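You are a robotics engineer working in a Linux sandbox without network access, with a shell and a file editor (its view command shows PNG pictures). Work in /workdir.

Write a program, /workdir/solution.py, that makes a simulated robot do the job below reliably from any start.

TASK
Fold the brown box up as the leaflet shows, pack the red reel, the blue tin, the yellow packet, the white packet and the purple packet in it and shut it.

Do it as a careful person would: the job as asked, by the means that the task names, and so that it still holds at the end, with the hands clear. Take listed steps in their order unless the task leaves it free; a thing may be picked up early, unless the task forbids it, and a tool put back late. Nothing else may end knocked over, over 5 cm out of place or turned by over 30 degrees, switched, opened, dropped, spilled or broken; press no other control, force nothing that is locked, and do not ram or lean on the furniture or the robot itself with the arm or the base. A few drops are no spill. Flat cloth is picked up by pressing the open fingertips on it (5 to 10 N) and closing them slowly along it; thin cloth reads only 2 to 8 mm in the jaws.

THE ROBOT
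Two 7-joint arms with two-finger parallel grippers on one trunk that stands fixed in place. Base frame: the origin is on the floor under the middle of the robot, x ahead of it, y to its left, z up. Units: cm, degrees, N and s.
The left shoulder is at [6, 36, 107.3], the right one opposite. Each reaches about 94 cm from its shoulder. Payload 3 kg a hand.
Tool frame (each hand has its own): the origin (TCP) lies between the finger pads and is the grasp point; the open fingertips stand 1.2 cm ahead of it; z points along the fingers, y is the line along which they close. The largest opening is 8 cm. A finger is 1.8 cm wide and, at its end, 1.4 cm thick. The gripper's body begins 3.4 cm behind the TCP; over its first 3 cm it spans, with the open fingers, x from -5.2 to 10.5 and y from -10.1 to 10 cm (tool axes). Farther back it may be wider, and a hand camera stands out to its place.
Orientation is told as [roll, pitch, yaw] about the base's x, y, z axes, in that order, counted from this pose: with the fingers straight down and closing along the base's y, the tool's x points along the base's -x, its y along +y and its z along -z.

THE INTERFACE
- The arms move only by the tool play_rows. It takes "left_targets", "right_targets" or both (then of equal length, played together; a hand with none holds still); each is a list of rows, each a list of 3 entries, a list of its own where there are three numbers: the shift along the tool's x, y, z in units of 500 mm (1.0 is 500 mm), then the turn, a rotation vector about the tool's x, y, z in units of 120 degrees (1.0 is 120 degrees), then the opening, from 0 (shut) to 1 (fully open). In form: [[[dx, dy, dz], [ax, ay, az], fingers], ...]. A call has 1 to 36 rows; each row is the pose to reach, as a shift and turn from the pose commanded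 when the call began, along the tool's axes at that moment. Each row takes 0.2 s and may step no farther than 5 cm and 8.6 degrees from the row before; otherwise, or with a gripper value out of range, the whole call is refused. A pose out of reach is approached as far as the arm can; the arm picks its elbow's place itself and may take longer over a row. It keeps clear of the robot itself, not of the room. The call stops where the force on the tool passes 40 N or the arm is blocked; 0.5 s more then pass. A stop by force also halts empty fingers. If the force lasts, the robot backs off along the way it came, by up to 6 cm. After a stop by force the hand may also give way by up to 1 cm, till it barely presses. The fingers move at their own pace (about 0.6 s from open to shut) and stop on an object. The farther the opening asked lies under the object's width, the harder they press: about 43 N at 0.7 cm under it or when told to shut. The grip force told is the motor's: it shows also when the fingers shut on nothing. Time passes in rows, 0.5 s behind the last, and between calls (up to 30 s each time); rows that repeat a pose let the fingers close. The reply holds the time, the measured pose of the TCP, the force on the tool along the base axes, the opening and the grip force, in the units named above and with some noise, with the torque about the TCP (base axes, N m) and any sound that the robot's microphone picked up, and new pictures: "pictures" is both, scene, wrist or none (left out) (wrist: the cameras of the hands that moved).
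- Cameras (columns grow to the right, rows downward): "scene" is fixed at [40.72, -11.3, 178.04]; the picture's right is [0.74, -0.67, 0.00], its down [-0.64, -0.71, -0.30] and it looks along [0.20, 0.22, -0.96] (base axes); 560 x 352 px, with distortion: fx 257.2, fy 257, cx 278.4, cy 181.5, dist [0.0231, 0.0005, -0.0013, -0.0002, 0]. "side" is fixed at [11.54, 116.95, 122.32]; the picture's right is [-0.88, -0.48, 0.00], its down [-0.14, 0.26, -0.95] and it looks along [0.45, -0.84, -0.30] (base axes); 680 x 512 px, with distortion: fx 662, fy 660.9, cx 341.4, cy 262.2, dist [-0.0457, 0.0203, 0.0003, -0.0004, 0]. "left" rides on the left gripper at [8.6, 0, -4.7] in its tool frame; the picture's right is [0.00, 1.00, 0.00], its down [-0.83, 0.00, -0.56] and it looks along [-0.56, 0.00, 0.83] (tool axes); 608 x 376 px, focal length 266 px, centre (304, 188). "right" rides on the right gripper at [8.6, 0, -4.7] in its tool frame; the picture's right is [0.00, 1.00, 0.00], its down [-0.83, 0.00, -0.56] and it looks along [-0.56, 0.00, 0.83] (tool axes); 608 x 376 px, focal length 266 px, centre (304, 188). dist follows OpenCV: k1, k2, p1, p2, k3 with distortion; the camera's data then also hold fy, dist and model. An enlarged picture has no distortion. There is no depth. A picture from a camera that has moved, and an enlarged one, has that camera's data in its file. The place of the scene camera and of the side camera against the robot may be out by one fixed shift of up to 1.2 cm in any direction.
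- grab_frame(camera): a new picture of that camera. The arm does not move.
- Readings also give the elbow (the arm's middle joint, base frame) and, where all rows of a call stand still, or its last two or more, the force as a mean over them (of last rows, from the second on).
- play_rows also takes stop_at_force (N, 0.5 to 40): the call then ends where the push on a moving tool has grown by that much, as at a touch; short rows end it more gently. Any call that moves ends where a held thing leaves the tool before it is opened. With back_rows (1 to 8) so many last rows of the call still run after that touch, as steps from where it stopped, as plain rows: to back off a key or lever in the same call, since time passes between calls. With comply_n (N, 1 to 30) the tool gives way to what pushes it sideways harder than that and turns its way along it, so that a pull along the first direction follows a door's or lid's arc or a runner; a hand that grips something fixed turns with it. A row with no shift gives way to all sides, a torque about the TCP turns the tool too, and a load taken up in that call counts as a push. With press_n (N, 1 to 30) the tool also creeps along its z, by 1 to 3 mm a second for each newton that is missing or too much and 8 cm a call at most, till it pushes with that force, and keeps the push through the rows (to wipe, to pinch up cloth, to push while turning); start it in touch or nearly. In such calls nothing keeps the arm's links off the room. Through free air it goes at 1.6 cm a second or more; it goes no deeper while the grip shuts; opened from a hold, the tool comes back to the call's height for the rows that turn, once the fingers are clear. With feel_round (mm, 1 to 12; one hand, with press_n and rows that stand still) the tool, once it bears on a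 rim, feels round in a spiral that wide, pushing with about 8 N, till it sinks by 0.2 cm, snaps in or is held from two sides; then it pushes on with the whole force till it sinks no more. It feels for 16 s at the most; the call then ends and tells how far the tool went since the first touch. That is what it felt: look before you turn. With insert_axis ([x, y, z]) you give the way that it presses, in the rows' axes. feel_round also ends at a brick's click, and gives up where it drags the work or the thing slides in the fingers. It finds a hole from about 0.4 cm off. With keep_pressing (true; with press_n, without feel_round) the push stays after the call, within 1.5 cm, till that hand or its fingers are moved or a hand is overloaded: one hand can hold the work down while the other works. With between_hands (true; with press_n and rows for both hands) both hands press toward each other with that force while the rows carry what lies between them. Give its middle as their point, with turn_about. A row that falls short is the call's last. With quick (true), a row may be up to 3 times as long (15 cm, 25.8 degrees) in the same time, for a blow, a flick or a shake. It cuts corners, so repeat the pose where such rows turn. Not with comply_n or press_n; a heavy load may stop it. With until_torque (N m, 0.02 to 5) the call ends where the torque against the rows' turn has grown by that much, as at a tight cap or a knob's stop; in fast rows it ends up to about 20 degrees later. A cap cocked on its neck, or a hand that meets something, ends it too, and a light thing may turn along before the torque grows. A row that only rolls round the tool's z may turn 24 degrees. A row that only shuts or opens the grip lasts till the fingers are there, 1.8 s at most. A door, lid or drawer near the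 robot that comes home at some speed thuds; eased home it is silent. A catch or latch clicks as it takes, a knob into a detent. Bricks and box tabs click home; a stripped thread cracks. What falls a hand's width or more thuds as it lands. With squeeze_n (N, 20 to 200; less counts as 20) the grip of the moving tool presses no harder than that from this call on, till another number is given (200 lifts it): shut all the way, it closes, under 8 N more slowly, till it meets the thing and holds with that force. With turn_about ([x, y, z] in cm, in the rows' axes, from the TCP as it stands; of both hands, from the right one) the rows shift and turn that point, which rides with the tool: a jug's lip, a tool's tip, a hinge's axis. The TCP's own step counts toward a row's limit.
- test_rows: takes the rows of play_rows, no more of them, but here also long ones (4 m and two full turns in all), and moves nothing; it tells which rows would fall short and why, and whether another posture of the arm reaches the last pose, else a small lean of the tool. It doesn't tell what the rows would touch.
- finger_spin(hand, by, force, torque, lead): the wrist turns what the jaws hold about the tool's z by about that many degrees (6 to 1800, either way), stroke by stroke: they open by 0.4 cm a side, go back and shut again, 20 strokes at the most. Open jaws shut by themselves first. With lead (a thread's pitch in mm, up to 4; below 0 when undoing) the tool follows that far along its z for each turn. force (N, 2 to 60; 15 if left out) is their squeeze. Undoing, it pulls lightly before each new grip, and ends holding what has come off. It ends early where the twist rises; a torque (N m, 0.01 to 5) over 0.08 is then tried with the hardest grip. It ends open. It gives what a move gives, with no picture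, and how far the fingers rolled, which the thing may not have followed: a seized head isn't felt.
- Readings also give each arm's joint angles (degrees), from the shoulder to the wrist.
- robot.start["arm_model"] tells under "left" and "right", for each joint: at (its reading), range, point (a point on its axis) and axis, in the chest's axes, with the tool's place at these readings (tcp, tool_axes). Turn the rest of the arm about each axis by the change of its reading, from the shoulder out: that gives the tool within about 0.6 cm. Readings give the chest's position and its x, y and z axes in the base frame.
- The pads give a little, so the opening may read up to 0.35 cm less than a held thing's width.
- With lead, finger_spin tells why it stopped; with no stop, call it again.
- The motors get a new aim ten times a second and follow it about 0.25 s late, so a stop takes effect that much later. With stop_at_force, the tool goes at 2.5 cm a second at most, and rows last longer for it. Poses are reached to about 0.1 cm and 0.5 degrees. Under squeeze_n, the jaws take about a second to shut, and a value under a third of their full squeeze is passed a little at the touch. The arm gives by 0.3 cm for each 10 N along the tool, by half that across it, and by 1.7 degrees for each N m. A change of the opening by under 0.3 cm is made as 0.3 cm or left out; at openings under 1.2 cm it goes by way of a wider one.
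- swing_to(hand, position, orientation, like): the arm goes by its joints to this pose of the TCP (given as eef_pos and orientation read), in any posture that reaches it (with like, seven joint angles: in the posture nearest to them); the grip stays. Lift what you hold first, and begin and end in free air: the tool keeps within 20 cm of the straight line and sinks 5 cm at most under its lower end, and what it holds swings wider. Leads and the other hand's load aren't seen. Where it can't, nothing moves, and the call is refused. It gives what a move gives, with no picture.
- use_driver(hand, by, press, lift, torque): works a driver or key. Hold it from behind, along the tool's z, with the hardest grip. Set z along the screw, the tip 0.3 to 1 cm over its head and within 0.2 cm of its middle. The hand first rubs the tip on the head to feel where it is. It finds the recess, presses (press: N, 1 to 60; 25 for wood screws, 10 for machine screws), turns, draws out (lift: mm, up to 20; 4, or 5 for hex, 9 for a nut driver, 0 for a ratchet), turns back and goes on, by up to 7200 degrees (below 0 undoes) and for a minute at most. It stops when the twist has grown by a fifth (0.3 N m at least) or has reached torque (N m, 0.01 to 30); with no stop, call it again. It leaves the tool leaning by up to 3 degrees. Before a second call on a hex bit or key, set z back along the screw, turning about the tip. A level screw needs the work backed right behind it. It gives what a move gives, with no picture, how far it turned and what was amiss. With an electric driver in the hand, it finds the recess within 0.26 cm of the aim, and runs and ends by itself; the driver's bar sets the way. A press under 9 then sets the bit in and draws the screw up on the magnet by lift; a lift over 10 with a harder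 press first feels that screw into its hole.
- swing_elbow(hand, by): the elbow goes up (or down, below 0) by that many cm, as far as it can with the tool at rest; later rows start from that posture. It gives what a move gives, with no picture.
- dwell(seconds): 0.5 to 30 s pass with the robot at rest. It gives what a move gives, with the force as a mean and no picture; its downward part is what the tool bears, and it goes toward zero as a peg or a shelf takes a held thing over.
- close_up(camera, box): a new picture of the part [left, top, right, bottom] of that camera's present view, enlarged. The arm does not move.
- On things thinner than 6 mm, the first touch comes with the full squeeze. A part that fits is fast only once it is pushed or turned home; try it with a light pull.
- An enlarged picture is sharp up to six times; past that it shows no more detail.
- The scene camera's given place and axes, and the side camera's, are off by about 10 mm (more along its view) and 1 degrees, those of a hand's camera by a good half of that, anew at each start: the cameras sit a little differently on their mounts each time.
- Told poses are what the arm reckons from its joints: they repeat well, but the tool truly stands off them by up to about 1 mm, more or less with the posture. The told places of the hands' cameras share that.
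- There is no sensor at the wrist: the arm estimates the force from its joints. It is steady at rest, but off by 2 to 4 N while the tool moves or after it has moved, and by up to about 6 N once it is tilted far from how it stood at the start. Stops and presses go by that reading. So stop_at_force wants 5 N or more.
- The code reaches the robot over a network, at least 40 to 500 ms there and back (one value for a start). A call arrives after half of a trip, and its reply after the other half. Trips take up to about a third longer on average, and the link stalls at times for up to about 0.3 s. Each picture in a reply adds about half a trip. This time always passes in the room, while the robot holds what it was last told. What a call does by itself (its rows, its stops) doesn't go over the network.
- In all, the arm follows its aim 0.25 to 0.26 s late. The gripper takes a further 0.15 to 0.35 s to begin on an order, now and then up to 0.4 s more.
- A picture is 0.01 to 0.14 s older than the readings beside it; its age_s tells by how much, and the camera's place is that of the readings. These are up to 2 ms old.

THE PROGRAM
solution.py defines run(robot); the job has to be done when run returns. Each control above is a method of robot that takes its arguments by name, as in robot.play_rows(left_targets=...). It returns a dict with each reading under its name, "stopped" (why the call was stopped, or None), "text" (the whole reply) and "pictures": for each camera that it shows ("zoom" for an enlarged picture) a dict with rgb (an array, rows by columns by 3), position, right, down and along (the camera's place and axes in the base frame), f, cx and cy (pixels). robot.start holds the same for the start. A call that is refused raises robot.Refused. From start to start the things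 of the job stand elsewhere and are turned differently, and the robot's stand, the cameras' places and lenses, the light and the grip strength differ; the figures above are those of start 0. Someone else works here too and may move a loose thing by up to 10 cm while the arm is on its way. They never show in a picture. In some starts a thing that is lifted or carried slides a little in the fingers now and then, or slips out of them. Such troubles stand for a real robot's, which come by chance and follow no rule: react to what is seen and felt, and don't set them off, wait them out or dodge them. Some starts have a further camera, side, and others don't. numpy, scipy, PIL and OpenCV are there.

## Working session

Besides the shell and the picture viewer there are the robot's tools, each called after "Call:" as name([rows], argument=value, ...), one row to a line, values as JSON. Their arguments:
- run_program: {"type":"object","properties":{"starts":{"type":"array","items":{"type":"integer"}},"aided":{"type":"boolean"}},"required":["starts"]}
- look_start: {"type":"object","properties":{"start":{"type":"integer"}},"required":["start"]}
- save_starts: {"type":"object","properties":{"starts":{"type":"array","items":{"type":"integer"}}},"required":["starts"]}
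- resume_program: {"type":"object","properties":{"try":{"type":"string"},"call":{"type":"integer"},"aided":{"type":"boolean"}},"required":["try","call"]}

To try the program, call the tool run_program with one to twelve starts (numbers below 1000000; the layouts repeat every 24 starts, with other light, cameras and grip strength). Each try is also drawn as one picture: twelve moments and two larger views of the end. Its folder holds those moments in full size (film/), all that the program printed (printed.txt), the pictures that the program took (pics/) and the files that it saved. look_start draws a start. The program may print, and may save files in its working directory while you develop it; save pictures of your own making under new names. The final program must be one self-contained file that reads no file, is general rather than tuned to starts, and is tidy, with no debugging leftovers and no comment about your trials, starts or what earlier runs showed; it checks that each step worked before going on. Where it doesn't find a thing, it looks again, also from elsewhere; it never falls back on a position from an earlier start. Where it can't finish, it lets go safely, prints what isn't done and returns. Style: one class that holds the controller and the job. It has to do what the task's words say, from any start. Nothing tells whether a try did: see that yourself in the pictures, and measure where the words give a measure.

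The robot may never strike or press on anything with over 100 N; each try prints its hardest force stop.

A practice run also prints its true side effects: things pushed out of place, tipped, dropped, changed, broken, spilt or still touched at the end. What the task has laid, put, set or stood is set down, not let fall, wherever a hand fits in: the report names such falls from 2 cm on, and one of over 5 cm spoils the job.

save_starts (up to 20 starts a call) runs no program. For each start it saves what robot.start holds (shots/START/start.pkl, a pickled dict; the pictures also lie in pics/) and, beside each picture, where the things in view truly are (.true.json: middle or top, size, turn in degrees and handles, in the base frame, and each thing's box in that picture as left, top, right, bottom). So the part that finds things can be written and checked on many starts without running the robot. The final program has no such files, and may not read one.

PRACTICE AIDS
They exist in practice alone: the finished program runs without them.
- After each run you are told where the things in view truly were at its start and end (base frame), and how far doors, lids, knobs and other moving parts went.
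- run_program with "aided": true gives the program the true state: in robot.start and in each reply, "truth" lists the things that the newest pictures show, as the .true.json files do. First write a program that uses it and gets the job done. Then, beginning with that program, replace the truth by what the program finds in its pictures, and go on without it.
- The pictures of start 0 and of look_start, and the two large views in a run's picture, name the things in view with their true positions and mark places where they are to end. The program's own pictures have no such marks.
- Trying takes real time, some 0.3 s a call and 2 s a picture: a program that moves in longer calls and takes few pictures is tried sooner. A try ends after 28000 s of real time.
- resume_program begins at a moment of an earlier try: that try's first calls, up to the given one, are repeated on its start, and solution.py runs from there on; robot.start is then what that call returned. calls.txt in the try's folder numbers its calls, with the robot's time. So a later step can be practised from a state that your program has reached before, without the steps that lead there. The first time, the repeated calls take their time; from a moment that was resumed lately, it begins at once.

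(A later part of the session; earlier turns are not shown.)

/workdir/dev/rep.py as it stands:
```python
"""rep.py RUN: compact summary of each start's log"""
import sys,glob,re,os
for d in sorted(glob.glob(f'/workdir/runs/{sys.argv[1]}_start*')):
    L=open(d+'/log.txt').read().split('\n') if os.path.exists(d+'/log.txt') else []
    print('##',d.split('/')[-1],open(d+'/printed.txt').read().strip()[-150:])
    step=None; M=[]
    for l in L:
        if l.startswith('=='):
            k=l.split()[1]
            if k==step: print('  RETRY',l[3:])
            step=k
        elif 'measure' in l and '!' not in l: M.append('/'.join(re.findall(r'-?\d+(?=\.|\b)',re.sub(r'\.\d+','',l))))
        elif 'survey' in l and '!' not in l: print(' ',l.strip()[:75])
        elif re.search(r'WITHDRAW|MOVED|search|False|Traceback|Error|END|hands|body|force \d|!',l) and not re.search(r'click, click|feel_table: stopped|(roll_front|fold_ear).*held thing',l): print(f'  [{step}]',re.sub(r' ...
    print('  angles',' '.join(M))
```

```bash
cd /workdir; python3 dev/rep.py 066
```

```text
## 066_start0 pack the yellow packet, pack the purple packet, pack the white packet, pack the red reel, pack the blue tin, shut the box, push the box onto the table
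  #23 t36 survey [ 69.68  10.21 175.05] table 74.05 edge 46.19 n1735 [69.6, 1
  [2] #74 MOVED brown box [51.1, 2.0, 74.2] -> [53.4, 2.2, 80.5] in bend_far
  [2] #75 MOVED brown box [53.4, 2.2, 80.5] -> [55.9, 2.1, 83.1] in bend_far
  [2] #77 MOVED brown box [55.9, 2.1, 83.1] -> [52.1, 2.2, 78.3] in bend_far
  [2] #79 MOVED brown box [51.5, 2.1, 76.8] -> [51.1, 2.1, 74.1] in bend_far
  [2] #84 WITHDRAW the far side doesn't stay folded ['attempt', 'f', 'fold']
  RETRY 2 fold the far side (call 89, t 198)
  [2] #92 MOVED brown box [51.1, 2.1, 74.2] -> [51.3, 2.0, 76.7] in bend_far
  [2] #93 MOVED brown box [51.3, 2.0, 76.7] -> [53.5, 2.1, 80.7] in bend_far
  [2] #94 MOVED brown box [53.5, 2.1, 80.7] -> [56.0, 2.1, 83.1] in bend_far
  [2] #96 MOVED brown box [56.0, 2.1, 83.1] -> [52.1, 2.2, 78.4] in bend_far
  [2] #98 MOVED brown box [51.6, 2.2, 77.1] -> [51.2, 2.1, 74.1] in bend_far
  [6] #144 ! fold_ear/travel: left hand out of reach, approached as far as the arm can: row 14 (row 14: the arm would meet the robot's body; short by 0.6 cm and 1.0 degrees)
  [6] #144 WITHDRAW a pose is out of reach ['fold', 'fold_ear', 'travel', 'move']
  [6] #153 WITHDRAW a pose is out of reach ['f', 'fold', 'fold', 'fold_ear', 'travel', 'move']
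  RETRY 6 fold the near front ear (call 158, t 352)
  [9] #228 ! roll_front/latch_front: stopped in row 5 (left hand): the force on the tool passed its limit at 47 N 
  [9] #228 WITHDRAW a hand was stopped ['fold', 'roll_front', 'latch_front', 'astride', 'go', 'move']
  [9] #238 WITHDRAW a hand was stopped ['fold', 'roll_front', 'latch_front', 'astride', 'go', 'move']
  RETRY 9 fold the front (call 243, t 526)
  [9] #264 ! roll_front: stopped in row 6 (left hand): the force on the tool passed its limit at 40 N 
  [9] #264 WITHDRAW a hand was stopped ['fold', 'roll_front', 'go', 'move']
  [9] #275 WITHDRAW a hand was stopped ['f', 'fold', 'fold', 'roll_front', 'go', 'move']
  RETRY 9 fold the front (call 280, t 597)
  [9] #292 ! roll_front: stopped in row 6 (left hand): the force on the tool passed its limit at 43 N 
  [9] #292 WITHDRAW a hand was stopped ['fold', 'roll_front', 'go', 'move']
  [9] #301 WITHDRAW a hand was stopped ['f', 'fold', 'fold', 'roll_front', 'go', 'move']
  RETRY 9 fold the front (call 306, t 650)
  [9] #353 WITHDRAW the tabs don't click into their slots ['fold', 'roll_front', 'latch_front']
  [9] #363 WITHDRAW the tabs don't click into their slots ['attempt', 'f', 'fold', 'fold', 'roll_front', 'latch_front']
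  [9] END call 368 t 790
  angles 12 24 84/80 80 84/81 0/-1 84/83 96 96 52/51 44/43 112/41 12/15
## 066_start13 Stopped, as the lid doesn't stay folded. Not done: shut the box, push the box onto the table
  #23 t34 survey [ 67.53  -7.7  161.16] table 73.99 edge 46.15 n1707 [67.5, -
  [2] #81 MOVED brown box [50.9, 2.0, 74.2] -> [53.3, 2.1, 80.5] in bend_far
  [2] #82 MOVED brown box [53.3, 2.1, 80.5] -> [55.8, 2.1, 83.0] in bend_far
  [2] #84 MOVED brown box [55.8, 2.1, 83.0] -> [52.0, 2.1, 78.4] in bend_far
  [2] #86 MOVED brown box [51.4, 2.1, 76.9] -> [51.0, 2.0, 74.1] in bend_far
  [10] #222 MOVED brown box [51.5, 2.3, 74.5] -> [54.1, 2.4, 80.7] in bend_far
  [10] #223 MOVED brown box [54.1, 2.4, 80.7] -> [56.8, 2.3, 82.9] in bend_far
  [10] #225 MOVED brown box [56.8, 2.3, 82.9] -> [52.6, 2.3, 78.6] in bend_far
  [10] #226 MOVED brown box [52.6, 2.3, 78.6] -> [51.8, 2.4, 76.2] in bend_far
  [10] #227 MOVED brown box [51.8, 2.4, 76.2] -> [51.5, 2.3, 74.1] in bend_far
  [20] #416 MOVED brown box [50.5, 3.0, 74.1] -> [50.6, 10.1, 74.1] in shut/travel
  [20] #416 MOVED red reel [54.7, -1.1, 75.2] -> [54.9, 6.0, 75.2] in shut/travel
  [20] #416 MOVED blue tin [46.4, -1.1, 75.2] -> [46.5, 6.0, 75.2] in shut/travel
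  [20] #416 MOVED yellow packet [45.3, 5.9, 75.2] -> [45.4, 12.9, 75.2] in shut/travel
  [20] #416 MOVED white packet [50.7, 4.8, 75.1] -> [50.8, 11.8, 75.1] in shut/travel
  [20] #416 MOVED purple packet [55.9, 5.8, 75.2] -> [56.1, 12.9, 75.2] in shut/travel
  [20] #418 MOVED brown box [50.6, 10.1, 74.1] -> [50.7, 14.5, 74.1] in shut
  [20] #418 MOVED red reel [54.9, 6.0, 75.2] -> [55.0, 10.4, 75.2] in shut
  [20] #418 MOVED blue tin [46.5, 6.0, 75.2] -> [46.6, 10.4, 75.2] in shut
  [20] #418 MOVED yellow packet [45.4, 12.9, 75.2] -> [45.5, 17.3, 75.2] in shut
  [20] #418 MOVED white packet [50.8, 11.8, 75.1] -> [50.9, 16.2, 75.1] in shut
  [20] #418 MOVED purple packet [56.1, 12.9, 75.2] -> [56.2, 17.3, 75.2] in shut
  [20] #433 WITHDRAW the lid doesn't stay folded ['attempt', 'f', 'fold']
  RETRY 20 shut the box (call 438, t 1012)
  [20] #456 WITHDRAW the lid doesn't stay folded ['attempt', 'f', 'fold']
  RETRY 20 shut the box (call 461, t 1062)
  [20] #478 WITHDRAW the lid doesn't stay folded ['attempt', 'f', 'fold']
  RETRY 20 shut the box (call 483, t 1109)
  [20] #502 WITHDRAW the lid doesn't stay folded ['attempt', 'f', 'fold']
  [20] END call 507 t 1161
  angles 24 80/80 80 84/81 88/85 92 92 92/89 28/22 92/95 88/94 72/78 48 8 8 36 36
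## 066_start16 Stopped, as the lid doesn't stay folded. Not done: shut the box, push the box onto the table
  #23 t38 survey [ 61.69  -1.38 195.59] table 74.02 edge 46.16 n1766 [61.7, -
  [2] #64 MOVED brown box [50.9, 1.8, 74.2] -> [53.2, 2.0, 80.5] in bend_far
  [2] #65 MOVED brown box [53.2, 2.0, 80.5] -> [55.8, 2.0, 83.1] in bend_far
  [2] #67 MOVED brown box [55.8, 2.0, 83.1] -> [51.9, 1.9, 78.3] in bend_far
  [2] #69 MOVED brown box [51.3, 1.9, 76.9] -> [51.0, 1.9, 74.1] in bend_far
  [2] #74 WITHDRAW the far side doesn't stay folded ['attempt', 'f', 'fold']
  RETRY 2 fold the far side (call 79, t 186)
  [2] #82 MOVED brown box [51.0, 1.9, 74.1] -> [51.1, 1.9, 76.6] in bend_far
  [2] #83 MOVED brown box [51.1, 1.9, 76.6] -> [53.2, 2.0, 80.7] in bend_far
  [2] #84 MOVED brown box [53.2, 2.0, 80.7] -> [55.7, 2.0, 83.3] in bend_far
  [2] #86 MOVED brown box [55.7, 2.0, 83.3] -> [51.8, 2.0, 78.5] in bend_far
  [2] #88 MOVED brown box [51.2, 2.0, 77.0] -> [51.0, 2.1, 74.1] in bend_far
  [6] #134 ! fold_ear/travel: left hand out of reach, approached as far as the arm can: row 13 (row 13: the arm would meet the robot's body; short by 1.0 cm and 1.0 degrees)
  [6] #134 WITHDRAW a pose is out of reach ['fold', 'fold_ear', 'travel', 'move']
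  [6] #143 WITHDRAW a pose is out of reach ['f', 'fold', 'fold', 'fold_ear', 'travel', 'move']
  RETRY 6 fold the near front ear (call 148, t 344)
  [6] #149 ! fold_ear/travel: left hand out of reach, approached as far as the arm can: row 13 (row 13: the arm would meet the robot's body; short by 1.0 cm and 1.0 degrees)
  [6] #149 WITHDRAW a pose is out of reach ['fold', 'fold_ear', 'travel', 'move']
  [6] #158 WITHDRAW a pose is out of reach ['f', 'fold', 'fold', 'fold_ear', 'travel', 'move']
  RETRY 6 fold the near front ear (call 163, t 363)
  [6] #164 ! fold_ear/travel: left hand out of reach, approached as far as the arm can: row 13 (row 13: the arm would meet the robot's body; short by 1.0 cm and 1.0 degrees)
  [6] #164 WITHDRAW a pose is out of reach ['fold', 'fold_ear', 'travel', 'move']
  [6] #173 WITHDRAW a pose is out of reach ['f', 'fold', 'fold', 'fold_ear', 'travel', 'move']
  RETRY 6 fold the near front ear (call 178, t 382)
  [9] #248 force 36 in roll_front/latch_front
  [9] #249 force 34 in roll_front/latch_front/wait
  [10] #283 MOVED brown box [50.6, 2.2, 74.4] -> [53.2, 2.2, 80.7] in bend_far
  [10] #284 MOVED brown box [53.2, 2.2, 80.7] -> [55.9, 2.2, 83.0] in bend_far
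  [10] #286 MOVED brown box [55.9, 2.2, 83.0] -> [52.1, 2.3, 78.7] in bend_far
  [10] #288 MOVED brown box [51.5, 2.4, 77.0] -> [51.1, 2.3, 74.1] in bend_far
  [16] #385 ! pack/put: stopped in row 9 (right hand): the force on the tool changed by as much as was asked
  [17] #408 ! pack/put: stopped in row 9 (right hand): the force on the tool changed by as much as was asked
  [19] #452 ! pack/put: stopped in row 9 (left hand): the force on the tool changed by as much as was asked
  [20] #465 MOVED brown box [51.4, 2.2, 74.1] -> [51.6, 9.8, 74.1] in shut/travel
  [20] #465 MOVED red reel [55.4, -2.1, 75.2] -> [55.6, 5.6, 75.2] in shut/travel
  [20] #465 MOVED blue tin [47.0, -1.9, 75.2] -> [47.2, 5.6, 75.2] in shut/travel
  [20] #465 MOVED yellow packet [46.4, 5.0, 75.2] -> [46.6, 12.5, 75.2] in shut/travel
  [20] #465 MOVED white packet [51.5, 3.8, 75.1] -> [51.7, 11.4, 75.1] in shut/travel
  [20] #465 MOVED purple packet [56.7, 4.7, 75.2] -> [56.9, 12.3, 75.2] in shut/travel
  [20] #467 MOVED brown box [51.6, 9.8, 74.1] -> [51.6, 13.7, 74.2] in shut
  [20] #467 MOVED red reel [55.6, 5.6, 75.2] -> [55.7, 9.5, 75.3] in shut
  [20] #467 MOVED blue tin [47.2, 5.6, 75.2] -> [47.3, 9.5, 75.3] in shut
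  [20] #467 MOVED yellow packet [46.6, 12.5, 75.2] -> [46.6, 16.4, 75.2] in shut
  [20] #467 MOVED white packet [51.7, 11.4, 75.1] -> [51.7, 15.3, 75.2] in shut
  [20] #467 MOVED purple packet [56.9, 12.3, 75.2] -> [57.0, 16.2, 75.2] in shut
  [20] #469 ! shut: stopped in row 4 (right hand): the force on the tool passed its limit at 56 N 
  [20] #469 WITHDRAW a hand was stopped ['fold', 'shut', 'go', 'move']
  [20] #479 WITHDRAW a hand was stopped ['f', 'fold', 'fold', 'shut', 'go', 'move']
  RETRY 20 shut the box (call 484, t 1120)
  [20] #502 WITHDRAW the lid doesn't stay folded ['attempt', 'f', 'fold']
  RETRY 20 shut the box (call 507, t 1172)
  [20] #513 ! shut: stopped in row 5 (right hand): the force on the tool passed its limit at 57 N 
  [20] #513 WITHDRAW a hand was stopped ['fold', 'shut', 'go', 'move']
  [20] #522 WITHDRAW a hand was stopped ['f', 'fold', 'fold', 'shut', 'go', 'move']
  RETRY 20 shut the box (call 527, t 1203)
  [20] #538 MOVED brown box [51.5, 15.5, 74.1] -> [51.2, 17.8, 74.1] in shut
  [20] #538 MOVED red reel [55.8, 11.3, 75.2] -> [55.6, 13.5, 75.2] in shut
  [20] #538 MOVED blue tin [47.2, 11.1, 75.2] -> [46.9, 13.1, 75.2] in shut
  [20] #538 MOVED white packet [51.7, 16.9, 75.1] -> [51.3, 18.9, 75.1] in shut
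  [20] #538 MOVED purple packet [56.9, 18.0, 75.2] -> [56.5, 20.2, 75.2] in shut
  [20] #545 WITHDRAW the lid doesn't stay folded ['attempt', 'f', 'fold']
  [20] END call 550 t 1254
  angles 12 20 80/79 80 84/81 0/-1 0/-1 0/-1 88/85 92 96 96/89 28/23 92/96 88/92 80/77 52 0 0 0 0
## 066_start22 Stopped, as the lid doesn't stay folded. Not done: shut the box, push the box onto the table
  #23 t38 survey [ 67.58 -12.15 191.8 ] table 74.05 edge 51.13 n1707 [67.6, -
  [2] #76 MOVED brown box [56.2, 1.6, 74.2] -> [58.4, 1.7, 80.5] in bend_far
  [2] #77 MOVED brown box [58.4, 1.7, 80.5] -> [60.9, 1.8, 83.2] in bend_far
  [2] #79 MOVED brown box [60.9, 1.8, 83.2] -> [57.1, 1.7, 78.3] in bend_far
  [2] #81 MOVED brown box [56.5, 1.6, 76.7] -> [56.1, 1.5, 74.1] in bend_far
  [10] #225 MOVED brown box [55.9, 1.9, 74.4] -> [58.5, 2.0, 80.7] in bend_far
  [10] #226 MOVED brown box [58.5, 2.0, 80.7] -> [61.2, 2.0, 83.0] in bend_far
  [10] #228 MOVED brown box [61.2, 2.0, 83.0] -> [57.3, 2.1, 78.6] in bend_far
  [10] #230 MOVED brown box [56.7, 2.1, 76.9] -> [56.2, 2.1, 74.1] in bend_far
  [16] #324 ! pack/put: stopped in row 9 (right hand): the force on the tool changed by as much as was asked
  [18] #369 ! pack/put: stopped in row 9 (left hand): the force on the tool changed by as much as was asked
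  [20] #404 MOVED brown box [56.5, 2.2, 74.1] -> [56.5, 10.2, 74.1] in shut/travel
  [20] #404 MOVED red reel [60.5, -2.0, 75.2] -> [60.6, 6.0, 75.2] in shut/travel
  [20] #404 MOVED blue tin [52.3, -1.8, 75.2] -> [52.2, 6.1, 75.2] in shut/travel
  [20] #404 MOVED yellow packet [51.5, 5.1, 75.2] -> [51.4, 13.0, 75.2] in shut/travel
  [20] #404 MOVED white packet [56.7, 4.1, 75.1] -> [56.6, 11.9, 75.1] in shut/travel
  [20] #404 MOVED purple packet [61.9, 5.0, 75.2] -> [61.8, 12.9, 75.2] in shut/travel
  [20] #406 MOVED brown box [56.5, 10.2, 74.1] -> [56.5, 14.0, 74.2] in shut
  [20] #406 MOVED red reel [60.6, 6.0, 75.2] -> [60.7, 9.8, 75.3] in shut
  [20] #406 MOVED blue tin [52.2, 6.1, 75.2] -> [52.2, 9.8, 75.3] in shut
  [20] #406 MOVED yellow packet [51.4, 13.0, 75.2] -> [51.5, 16.7, 75.2] in shut
  [20] #406 MOVED white packet [56.6, 11.9, 75.1] -> [56.7, 15.7, 75.2] in shut
  [20] #406 MOVED purple packet [61.8, 12.9, 75.2] -> [61.9, 16.7, 75.2] in shut
  [20] #408 ! shut: stopped in row 4 (right hand): the force on the tool passed its limit at 61 N 
  [20] #408 WITHDRAW a hand was stopped ['fold', 'shut', 'go', 'move']
  [20] #419 WITHDRAW a hand was stopped ['f', 'fold', 'fold', 'shut', 'go', 'move']
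  RETRY 20 shut the box (call 424, t 1057)
  [20] #435 MOVED brown box [56.5, 14.1, 74.1] -> [56.2, 16.7, 74.1] in shut
  [20] #435 MOVED red reel [60.7, 10.0, 75.2] -> [60.6, 12.5, 75.2] in shut
  [20] #435 MOVED blue tin [52.3, 9.9, 75.2] -> [52.1, 12.1, 75.2] in shut
  [20] #435 MOVED yellow packet [51.5, 16.8, 75.2] -> [51.1, 18.9, 75.2] in shut
  [20] #435 MOVED white packet [56.7, 15.8, 75.1] -> [56.4, 18.1, 75.1] in shut
  [20] #435 MOVED purple packet [61.9, 16.8, 75.2] -> [61.6, 19.2, 75.2] in shut
  [20] #442 WITHDRAW the lid doesn't stay folded ['attempt', 'f', 'fold']
  RETRY 20 shut the box (call 447, t 1110)
  [20] #453 ! shut: stopped in row 5 (right hand): the force on the tool passed its limit at 52 N 
  [20] #453 WITHDRAW a hand was stopped ['fold', 'shut', 'go', 'move']
  [20] #462 WITHDRAW a hand was stopped ['f', 'fold', 'fold', 'shut', 'go', 'move']
  RETRY 20 shut the box (call 467, t 1144)
  [20] #478 MOVED brown box [56.4, 16.1, 74.1] -> [56.0, 18.2, 74.1] in shut
  [20] #478 MOVED red reel [60.9, 11.9, 75.2] -> [60.7, 13.9, 75.2] in shut
  [20] #478 MOVED purple packet [61.7, 18.7, 75.2] -> [61.4, 20.7, 75.2] in shut
  [20] #485 WITHDRAW the lid doesn't stay folded ['attempt', 'f', 'fold']
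  [20] END call 490 t 1196
  angles 20 80/80 80 84/83 84/83 96 100 124/89 28/23 92/95 88/93 80/78 48 0 0 4 0
## 066_start4 pack the yellow packet, pack the purple packet, pack the white packet, pack the red reel, pack the blue tin, shut the box, push the box onto the table
  #23 t38 survey [ 64.31   3.17 160.84] table 74.01 edge 46.16 n1770 [64.3, 3
  [1] #46 ! clear_table/lay_out/drag: stopped in row 5 (left hand): the force on the tool passed its limit at 40 N 
  [1] #46 WITHDRAW a hand was stopped ['attempt', 'f', 'clear_table', 'lay_out', 'drag', 'move']
  RETRY 1 lay the blank out (call 51, t 112)
  [2] #80 MOVED brown box [51.2, 2.1, 74.2] -> [53.5, 2.2, 80.5] in bend_far
  [2] #81 MOVED brown box [53.5, 2.2, 80.5] -> [56.0, 2.2, 83.0] in bend_far
  [2] #83 MOVED brown box [56.0, 2.2, 83.0] -> [52.2, 2.2, 78.3] in bend_far
  [2] #85 MOVED brown box [51.7, 2.3, 76.8] -> [51.3, 2.2, 74.1] in bend_far
  [10] #228 MOVED brown box [51.0, 2.0, 74.5] -> [53.5, 2.1, 80.6] in bend_far
  [10] #229 MOVED brown box [53.5, 2.1, 80.6] -> [56.3, 2.1, 83.0] in bend_far
  [10] #231 MOVED brown box [56.3, 2.1, 83.0] -> [52.1, 2.0, 78.7] in bend_far
  [10] #232 MOVED brown box [52.1, 2.0, 78.7] -> [51.2, 2.1, 75.8] in bend_far
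  [13] #270 ! fold_flap/crease: stopped in row 10 (right hand): the force on the tool passed its limit at 77 N 
  [13] #270 WITHDRAW a hand was stopped ['fold', 'fold_flap', 'crease', 'go', 'move']
  [13] #280 WITHDRAW a hand was stopped ['fold', 'fold', 'fold_flap', 'crease', 'go', 'move']
  RETRY 13 fold the flap (call 285, t 672)
  [13] #290 MOVED brown box [51.2, 1.9, 74.6] -> [56.0, 5.2, 74.5] in fold_flap/crease
  [14] #351 ! raise_back: stopped in row 6 (right hand): the force on the tool passed its limit at 62 N 
  [14] #351 WITHDRAW a hand was stopped ['fold', 'raise_back', 'go', 'move']
  [14] #361 WITHDRAW a hand was stopped ['f', 'fold', 'fold', 'raise_back', 'go', 'move']
  RETRY 14 fold the back (call 366, t 820)
  [14] #372 ! raise_back: stopped in row 6 (right hand): the force on the tool passed its limit at 57 N 
  [14] #372 WITHDRAW a hand was stopped ['fold', 'raise_back', 'go', 'move']
  [14] #382 WITHDRAW a hand was stopped ['f', 'fold', 'fold', 'raise_back', 'go', 'move']
  RETRY 14 fold the back (call 387, t 858)
  [14] #403 ! raise_back: stopped in row 7 (right hand): the force on the tool passed its limit at 59 N 
  [14] #403 WITHDRAW a hand was stopped ['fold', 'raise_back', 'go', 'move']
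  [14] #414 WITHDRAW a hand was stopped ['f', 'fold', 'fold', 'raise_back', 'go', 'move']
  RETRY 14 fold the back (call 419, t 915)
  [14] #434 ! raise_back: stopped in row 5 (right hand): the force on the tool passed its limit at 47 N 
  [14] #434 WITHDRAW a hand was stopped ['fold', 'raise_back', 'go', 'move']
  [14] #444 WITHDRAW a hand was stopped ['f', 'fold', 'fold', 'raise_back', 'go', 'move']
  [14] END call 449 t 967
  angles 20 80/80 80 88/82 88/84 96 100 92/89 28/22 92/95 92/94 12/0 112/33 0 0 0 0
## 066_start7 Stopped, as the lid doesn't stay folded. Not done: shut the box, push the box onto the table
  #23 t37 survey [ 68.65 -15.72   7.03] table 74.01 edge 46.18 n1747 [68.7, -
  [1] #50 ! clear_table/lay_out/drag: stopped in row 5 (right hand): the force on the tool passed its limit at 40 N 
  [1] #50 WITHDRAW a hand was stopped ['attempt', 'f', 'clear_table', 'lay_out', 'drag', 'move']
  RETRY 1 lay the blank out (call 55, t 126)
  [1] search_box 23
  [2] #110 MOVED brown box [51.0, 2.3, 74.2] -> [53.3, 2.3, 80.5] in bend_far
  [2] #111 MOVED brown box [53.3, 2.3, 80.5] -> [55.8, 2.3, 82.9] in bend_far
  [2] #113 MOVED brown box [55.8, 2.3, 82.9] -> [52.0, 2.4, 78.3] in bend_far
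  [2] #115 MOVED brown box [51.5, 2.4, 77.0] -> [51.1, 2.3, 74.1] in bend_far
  [6] #165 ! fold_ear/travel: left hand out of reach, approached as far as the arm can: row 13 (row 13: the arm would meet the robot's body; short by 0.9 cm and 1.0 degrees)
  [6] #165 WITHDRAW a pose is out of reach ['fold', 'fold_ear', 'travel', 'move']
  [6] #174 WITHDRAW a pose is out of reach ['f', 'fold', 'fold', 'fold_ear', 'travel', 'move']
  RETRY 6 fold the near front ear (call 179, t 410)
  [6] #180 ! fold_ear/travel: left hand out of reach, approached as far as the arm can: row 13 (row 13: the arm would meet the robot's body; short by 1.1 cm and 1.0 degrees)
  [6] #180 WITHDRAW a pose is out of reach ['fold', 'fold_ear', 'travel', 'move']
  [6] #189 WITHDRAW a pose is out of reach ['f', 'fold', 'fold', 'fold_ear', 'travel', 'move']
  RETRY 6 fold the near front ear (call 194, t 431)
  [9] #268 ! roll_front/latch_front: stopped in row 7 (left hand): the force on the tool changed by as much as was asked
  [10] #292 MOVED brown box [50.7, 2.0, 74.4] -> [53.3, 2.1, 80.7] in bend_far
  [10] #293 MOVED brown box [53.3, 2.1, 80.7] -> [56.1, 2.1, 83.0] in bend_far
  [10] #295 MOVED brown box [56.0, 2.1, 83.0] -> [51.9, 2.1, 78.7] in bend_far
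  [10] #296 MOVED brown box [51.9, 2.1, 78.7] -> [51.1, 2.1, 76.1] in bend_far
  [10] #297 MOVED brown box [51.1, 2.1, 76.1] -> [50.8, 2.1, 74.1] in bend_far
  [13] #331 ! fold_flap/crease: stopped in row 11 (right hand): the force on the tool passed its limit at 41 N 
  [13] #331 WITHDRAW a hand was stopped ['fold', 'fold_flap', 'crease', 'go', 'move']
  [13] #343 WITHDRAW a hand was stopped ['fold', 'fold', 'fold_flap', 'crease', 'go', 'move']
  RETRY 13 fold the flap (call 348, t 787)
  [14] #370 ! raise_back: stopped in row 11 (right hand): the force on the tool passed its limit at 49 N 
  [14] #370 WITHDRAW a hand was stopped ['fold', 'raise_back', 'go', 'move']
  [14] #373 MOVED brown box [50.8, 2.8, 74.1] -> [50.6, 4.5, 80.6] in withdraw/withdraw/lift
  [14] #375 ! withdraw/withdraw/lift: stopped in row 6 (left hand): the held thing left the tool
  [14] #377 MOVED brown box [50.8, 4.4, 80.5] -> [46.3, 3.6, 80.7] in look/look/travel
  [14] #377 ! look/look/travel: stopped in row 3 (left hand): the held thing left the tool
  [14] #378 MOVED brown box [46.3, 3.6, 80.7] -> [50.6, 7.1, 74.1] in look/look/travel
  [14] #382 WITHDRAW a hand was stopped ['f', 'fold', 'fold', 'raise_back', 'go', 'move']
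  RETRY 14 fold the back (call 387, t 875)
  [14] #391 ! raise_back: stopped in row 6 (left hand): the force on the tool passed its limit at 54 N 
  [14] #391 WITHDRAW a hand was stopped ['fold', 'raise_back', 'go', 'move']
  [14] #402 WITHDRAW a hand was stopped ['f', 'fold', 'fold', 'raise_back', 'go', 'move']
  RETRY 14 fold the back (call 407, t 910)
  [17] #482 ! pack/put: stopped in row 9 (right hand): the held thing left the tool
  [17] #482 WITHDRAW the thing slipped out of the fingers ['pack', 'put', 'go', 'move']
  [17] search white packet
  [19] #551 ! pack/put: stopped in row 9 (left hand): the force on the tool changed by as much as was asked
  [20] #581 WITHDRAW the lid doesn't stay folded ['attempt', 'f', 'fold']
  RETRY 20 shut the box (call 586, t 1359)
  [20] #604 WITHDRAW the lid doesn't stay folded ['attempt', 'f', 'fold']
  RETRY 20 shut the box (call 609, t 1410)
  [20] #627 WITHDRAW the lid doesn't stay folded ['attempt', 'f', 'fold']
  RETRY 20 shut the box (call 632, t 1462)
  [20] #650 WITHDRAW the lid doesn't stay folded ['attempt', 'f', 'fold']
  [20] END call 655 t 1514
  angles 24 80/80 80 84/81 0/-1 0/-1 84/82 92 96 124/89 28/22 92/96 112/93 16/0 76/76 56 44 64 36/59 40/59 40/60 40/60
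```

```bash
cd /workdir && wc -l dev/src/*.py && cat dev/src/10_head.py dev/src/20_motion.py
```

```text
  216 dev/src/10_head.py
  147 dev/src/20_motion.py
  222 dev/src/30_vision.py
   92 dev/src/35_items.py
  245 dev/src/40_layout.py
  225 dev/src/50_fold.py
   89 dev/src/60_pack.py
   88 dev/src/90_job.py
 1324 total
"""Folds the mailer box, packs five small things into it and shuts it.

Lengths are in cm and angles in degrees. The box frame has its origin on the table under the
middle of the box's floor, +y toward the lid and +x toward the robot once the blank is laid out.
A pose is a tuple (TCP position, tool axes, opening) in the base frame; None in a waypoint keeps
that entry as it is.
"""
from contextlib import suppress
from functools import partial

import cv2
import numpy as np
from scipy import ndimage
from scipy.optimize import least_squares
from scipy.spatial.transform import Rotation

X, Y, Z = np.eye(3)
DOWN = np.diag([-1.0, 1.0, -1.0])
HANDS = {"left": 1, "right": -1}

# Points of the tool: between the fingertips, their edge away from the camera, and toward it.
TIP, TOE, HEEL = (0, 0, 1.2), (-0.9, 0, 1.2), (0.9, 0, 1.2)
FINGER = 1.18

# Colours as (log red/green, log blue/green): the table's own, the others relative to it.
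TABLE = (-0.18, -0.2)
CARD = (0.38, -0.12)

# Things to pack: colour, length, width, height, round.
ITEMS = {
    "yellow packet": ((0.37, -1.0), 7.0, 3.8, 1.8, False),
    "purple packet": ((0.48, 0.65), 7.8, 3.4, 1.8, False),
    "white packet": ((0.21, 0.13), 6.4, 5.0, 1.7, False),
    "red reel": ((1.0, 0.15), 5.2, 5.2, 1.9, True),
    "blue tin": ((-0.1, 0.55), 5.3, 5.3, 1.9, True),
}

# Where each thing goes in the box, and along which axis the fingers close on it there.
SLOTS = {
    "yellow packet": ((5.1, -2.8), X),
    "purple packet": ((-5.3, -2.8), X),
    "white packet": ((0, -1.7), Y),
    "red reel": ((-4.2, 4.2), X),
    "blue tin": ((4.2, 4.2), X),
}

THICK = 0.3
MIDDLE = (0, 7.4, 0)
# The working place of the box: its floor's middle lies this far in from the edge, at this y.
INSET, LATERAL = 4.3, 2.0
CELL = 0.25


def vec(*values):
    return np.array(values, float)


def unit(v):
    return np.asarray(v, float) / np.linalg.norm(v)


def sin(angle):
    return np.sin(np.radians(angle))


def cos(angle):
    return np.cos(np.radians(angle))


def wrap(angle, period=360):
    return (angle + period / 2) % period - period / 2


def heading(v):
    return np.degrees(np.arctan2(v[1], v[0]))


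def level(angle):
    return vec(cos(angle), sin(angle), 0)


def raised(out, angle):
    """The level direction `out`, swung up by an angle."""
    return cos(angle) * out + sin(angle) * Z


def sweep(start, end, step=8):
    return np.linspace(start, end, int(abs(end - start) / step) + 2)[1:]


def turn(axis, angle):
    return Rotation.from_rotvec(unit(axis) * angle, degrees=True).as_matrix()


def aim(camera, lean=0, toward=None):
    """Tool axes with the fingers down, the camera on the given side and the wrist leaning."""
    x = unit(camera)
    upright = np.column_stack([x, np.cross(x, Z), -Z])
    return turn(np.cross(Z, x if toward is None else toward), lean) @ upright


def attitude(hand, axes):
    """Tool axes as (lean about x, lean about y, yaw), the yaw within that hand's range."""
    axis = np.cross(Z, -axes[:, 2])
    size = max(np.linalg.norm(axis), 1e-9)
    lean = axis / size * np.degrees(np.arctan2(size, -axes[2, 2]))
    upright = Rotation.from_rotvec(-lean, degrees=True).as_matrix() @ axes @ DOWN
    middle = -75 * HANDS[hand]
    return vec(*lean[:2], middle + wrap(heading(upright[:, 0]) - middle))


def blend(hand, start, end, share):
    """The pose part of the way between two poses."""
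    first, last = attitude(hand, start[1]), attitude(hand, end[1])
    *lean, yaw = first + share * (last - first)
    axes = Rotation.from_rotvec([*lean, 0], degrees=True).as_matrix() @ turn(Z, yaw) @ DOWN
    return start[0] + share * (end[0] - start[0]), axes, start[2] + share * (end[2] - start[2])


def largest(mask):
    """The largest connected part of a mask."""
    labels, _ = ndimage.label(mask)
    return mask & (labels == np.bincount(labels[mask], minlength=1).argmax())


def blank_panels():
    """The blank's panels as name: (parent, hinge point, direction from the hinge, outline)."""
    def across(*rows):
        return [(x, y) for x, y in rows] + [(-x, y) for x, y in rows[::-1]]

    panels = {
        "floor": (None, None, None, across((10.15, -8.65), (10.15, 8.65))),
        "front": ("floor", (0, -8.65), -Y, across((10.3, -8.65), (10.3, -13.96))),
        "rim": ("front", (0, -13.96), -Y, across((9.9, -13.96), (9.9, -14.63))),
        "inner": ("rim", (0, -14.63), -Y, across((9.9, -14.63), (9.55, -19.7))),
        "back": ("floor", (0, 8.65), Y, across((10.15, 8.65), (10.15, 13.95))),
        "lid": ("back", (0, 13.95), Y, across((9.75, 13.95), (9.75, 30.25))),
        "flap": ("lid", (0, 30.25), Y, across((9.25, 30.25), (8.05, 34.8))),
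    }
    side = [(10.15, -8.35), (15.45, -8.35), (15.45, 8.35), (10.15, 8.35)]
    ear = [(10.45, 8.31), (15.25, 8.31), (15.25, 12.4), (14.25, 14.25), (10.45, 14.25)]
    tab = [(4.0, -19.7), (7.2, -19.7), (7.2, -20.0), (4.0, -20.0)]
    wing = [(9.75, 14.7), (10.5, 14.85), (11.5, 15.45), (12.4, 16.4), (13.4, 18.0),
            (14.2, 19.6), (14.2, 27.95), (9.75, 29.65)]
    for end, sx in (("near", 1), ("far", -1)):
        panels[f"{end} side"] = ("floor", (10.15 * sx, 0), sx * X, np.array(side) * (sx, 1))
        panels[f"{end} tab"] = ("inner", (0, -19.7), -Y, np.array(tab) * (sx, 1))
        panels[f"{end} wing"] = ("lid", (9.7 * sx, 0), sx * X, np.array(wing) * (sx, 1))
        for wall, sy in (("front", -1), ("back", 1)):
            panels[f"{end} {wall} ear"] = (f"{end} side", (0, 8.31 * sy), sy * Y,
                                           np.array(ear) * (sx, sy))
    return panels


PANELS = blank_panels()


def solids(angles):
    """The corners of each panel in the box frame, with its hinges at the given angles."""
    frames, corners = {}, {}
    for name, (parent, hinge, out, outline) in PANELS.items():
        axes, origin = frames.get(parent, (np.eye(3), np.zeros(3)))
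        if angles.get(name):
            pivot = vec(*hinge, THICK / 2)
            fold = turn(np.cross(out, Z), angles[name])
            axes, origin = axes @ fold, origin + axes @ (pivot - fold @ pivot)
        frames[name] = axes, origin
        flat = np.array([(x, y, z) for z in (0, THICK) for x, y in outline])
        corners[name] = flat @ axes.T + origin
    return corners


class BoxPacker:
    """The controller and the job."""

    def __init__(self, robot):
        self.robot = robot
        self.reading = robot.start
        self.arms = robot.start["arm_model"]
        self.heard = ""
        self.carrying = False
        self.goal = {hand: (*self.measured(hand), robot.start[f"{hand}_width"]) for hand in HANDS}
        self.mounts = {camera: np.zeros(6) for camera in ("scene", *HANDS)}
        self.tints = {camera: vec(*TABLE) for camera in self.mounts}
        self.table = None
        self.edge = None
        self.ground = None
        self.leaflet = None
        self.box = None
        self.angles = {}
        self.items = {}

    # ---------------------------------------------------------------- frames

    def box_axes(self):
        return turn(Z, self.box[2])

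    def to_base(self, points, box=None):
        x, y, yaw = self.box if box is None else box
        return np.asarray(points) @ turn(Z, yaw).T + (x, y, self.table)

    def to_box(self, points):
        return (np.asarray(points) - (*self.box[:2], self.table)) @ self.box_axes()

    def overhang(self, y):
        """The x of the table's edge in the box frame, at that y."""
        return (self.edge - self.box[0] + y * sin(self.box[2])) / cos(self.box[2])

    def pose(self, point, axes, opening=None, at=TIP):
        """The pose that puts the tool's point `at` on a point of the box frame."""
        return self.to_base(np.asarray(point) - axes @ at), self.box_axes() @ axes, opening

    def measured(self, hand):
        angles = Rotation.from_euler("xyz", self.reading[f"{hand}_orientation"], degrees=True)
        return vec(*self.reading[f"{hand}_eef_pos"]), angles.as_matrix() @ DOWN


    # ---------------------------------------------------------------- moving

    def call(self, control, **arguments):
        reply = getattr(self.robot, control)(**arguments)
        self.reading = {**self.reading, **reply}
        self.heard += reply["text"]
        return reply

    def wait(self, seconds):
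        self.call("dwell", seconds=seconds)

    def plan_rows(self, paths, step):
        """Splits the hands' waypoints into rows, which slow down toward the last waypoint."""
        now, rows = {hand: self.goal[hand] for hand in paths}, []
        count = max(map(len, paths.values()))
        for index in range(count):
            aims = {hand: tuple(old if new is None else new
                                for new, old in zip(path[min(index, len(path) - 1)], now[hand]))
                    for hand, path in paths.items()}
            way = max(np.linalg.norm(aims[h][0] - now[h][0]) for h in paths)
            twist = max(np.linalg.norm(attitude(h, aims[h][1]) - attitude(h, now[h][1]))
                        for h in paths)
            parts = max(1, int(np.ceil(max(way / step, twist / 7.5) - 1e-6)))
            tail = [0.0]
            if index == count - 1 and way / parts > 1:
                for stride in (0.25, 0.55, 1.0, 1.6, 2.4):
                    if stride < way / parts and tail[-1] * way + stride < way - 0.3:
                        tail.append(tail[-1] + stride / way)
            steady = np.linspace(0, 1 - tail[-1], int(np.ceil(parts * (1 - tail[-1]))) + 1)
            for share in (*steady[1:-1], *(1 - np.array(tail[::-1]))):
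                rows.append({hand: blend(hand, now[hand], aims[hand], share) for hand in paths})
            now = aims
        return rows

    def relative(self, hand, pose):
        """A pose as a row of play_rows."""
        position, axes, _ = self.goal[hand]
        twist = Rotation.from_matrix(axes.T @ pose[1]).as_rotvec(degrees=True)
        return [((pose[0] - position) @ axes / 50).tolist(), (twist / 120).tolist(),
                float(np.clip(pose[2] / 8, 0, 1))]

    def move(self, paths, step=3.0, hold=0, **options):
        """Takes the hands through their waypoints together; tells if a touch ended it early."""
        rows = self.plan_rows(paths, step)
        rows += rows[-1:] * hold
        for first in range(0, len(rows), 36):
            batch = rows[first:first + 36]
            targets = {f"{hand}_targets": [self.relative(hand, row[hand]) for row in batch]
                       for hand in paths}
            reply = self.call("play_rows", **targets, **options)
            self.goal.update(batch[-1])
            short = "out of reach" in reply["text"]
            if not (short or reply["stopped"]):
                continue
            for hand in paths:
                self.goal[hand] = (*self.measured(hand), self.goal[hand][2])
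            if "held thing" in reply["text"] and not short:
                if self.carrying:
                    raise RuntimeError("the thing slipped out of the fingers")
                for hand in paths:
                    self.goal[hand] = (*self.measured(hand), reply[f"{hand}_width"])
                return self.move({hand: [rows[-1][hand]] for hand in paths}, step, hold, **options)
            if short or "stop_at_force" not in options:
                raise RuntimeError("a pose is out of reach" if short else "a hand was stopped")
            return True
        return False

    def go(self, hand, *poses, **options):
        return self.move({hand: poses}, **options)

    def grip(self, hand, opening, **options):
        self.go(hand, (None, None, opening), hold=4, **options)

    def above(self, pose, height=12):
        """The pose, lifted so that its TCP is at least that high over the table."""
        return vec(*pose[0][:2], max(pose[0][2], self.table + height)), pose[1], pose[2]

    def lift(self, *hands, height=12, step=3.0):
        self.move({hand: [self.above(self.goal[hand], height)] for hand in hands}, step)

    def travel(self, height=12, **poses):
        """Takes the hands up, round by their own sides, and down to the poses."""
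        paths = {}
        for hand, pose in poses.items():
            far = np.linalg.norm((pose[0] - self.goal[hand][0])[:2]) > 8
            clear = max(height, 26 * (far and self.angles.get("back", 0) % 90 > 0))
            start, end = self.above(self.goal[hand], clear), self.above(pose, clear)
            middle, side = blend(hand, start, end, 0.5), HANDS[hand]
            if np.linalg.norm(attitude(hand, start[1]) - attitude(hand, end[1])) > 40:
                middle[0][1] += side * np.clip(17 - side * (middle[0][1] - self.box[1]), 0, 13)
            paths[hand] = [start, middle, end]
            if self.elbow_angle(hand, self.reading[f"{hand}_joint angles"]) < -10:
                self.go(hand, start)
                self.spread_elbow(hand)
        self.move(paths, step=4)
        for hand in poses:
            self.spread_elbow(hand)
        lower = {hand: [pose] for hand, pose in poses.items()
                 if pose[0][2] < self.goal[hand][0][2] - 0.1}
        if lower:
            self.move(lower)

    # ---------------------------------------------------------------- the arms' posture

    def shoulder(self, hand):
        return np.add(self.reading["chest position"], self.arms[hand]["point"][0])

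    def linkage(self, hand, joints):
        """The TCP, the tool's axes and the joints' places at the given joint angles."""
        arm = self.arms[hand]
        axes, origin, points = np.eye(3), vec(*self.reading["chest position"]), []
        for axis, point, change in zip(arm["axis"], np.array(arm["point"]),
                                       np.subtract(joints, arm["at"])):
            points.append(axes @ point + origin)
            bend = turn(axis, change)
            axes, origin = axes @ bend, origin + axes @ (point - bend @ point)
        return axes @ arm["tcp"] + origin, axes @ np.transpose(arm["tool_axes"]), points

    def elbow_angle(self, hand, joints):
        """How far the elbow is swung outward from straight up."""
        _, shoulder, _, elbow, wrist, *_ = self.linkage(hand, joints)[2]
        along, upper = unit(wrist - shoulder), elbow - shoulder
        left = unit(np.cross(Z, along))
        return HANDS[hand] * heading((upper @ np.cross(along, left), upper @ left))

    def spread_elbow(self, hand):
        """Swings the elbow outward, where the arms stay out of each other's way."""
        joints = vec(*self.reading[f"{hand}_joint angles"])
        if 12 < self.elbow_angle(hand, joints) < 55 and joints[1] > 0:
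            return
        position, axes = self.measured(hand)

        def misses(trial):
            tcp, tool, _ = self.linkage(hand, trial)
            twist = Rotation.from_matrix(tool @ axes.T).as_rotvec(degrees=True)
            return [*(tcp - position), *(twist / 2), (self.elbow_angle(hand, trial) - 30) / 10]

        low, high = np.transpose(self.arms[hand]["range"])
        seed = np.clip([-40, 40, 70, joints[3], -45, *joints[5:]], low + 6, high - 6)
        like = least_squares(misses, seed, bounds=(low + 5, high - 5), max_nfev=40).x
        try:
            self.call("swing_to", hand=hand, position=position.tolist(), like=like.tolist(),
                      orientation=self.reading[f"{hand}_orientation"])
        except self.robot.Refused:
            return
        self.goal[hand] = (*self.measured(hand), self.goal[hand][2])
```

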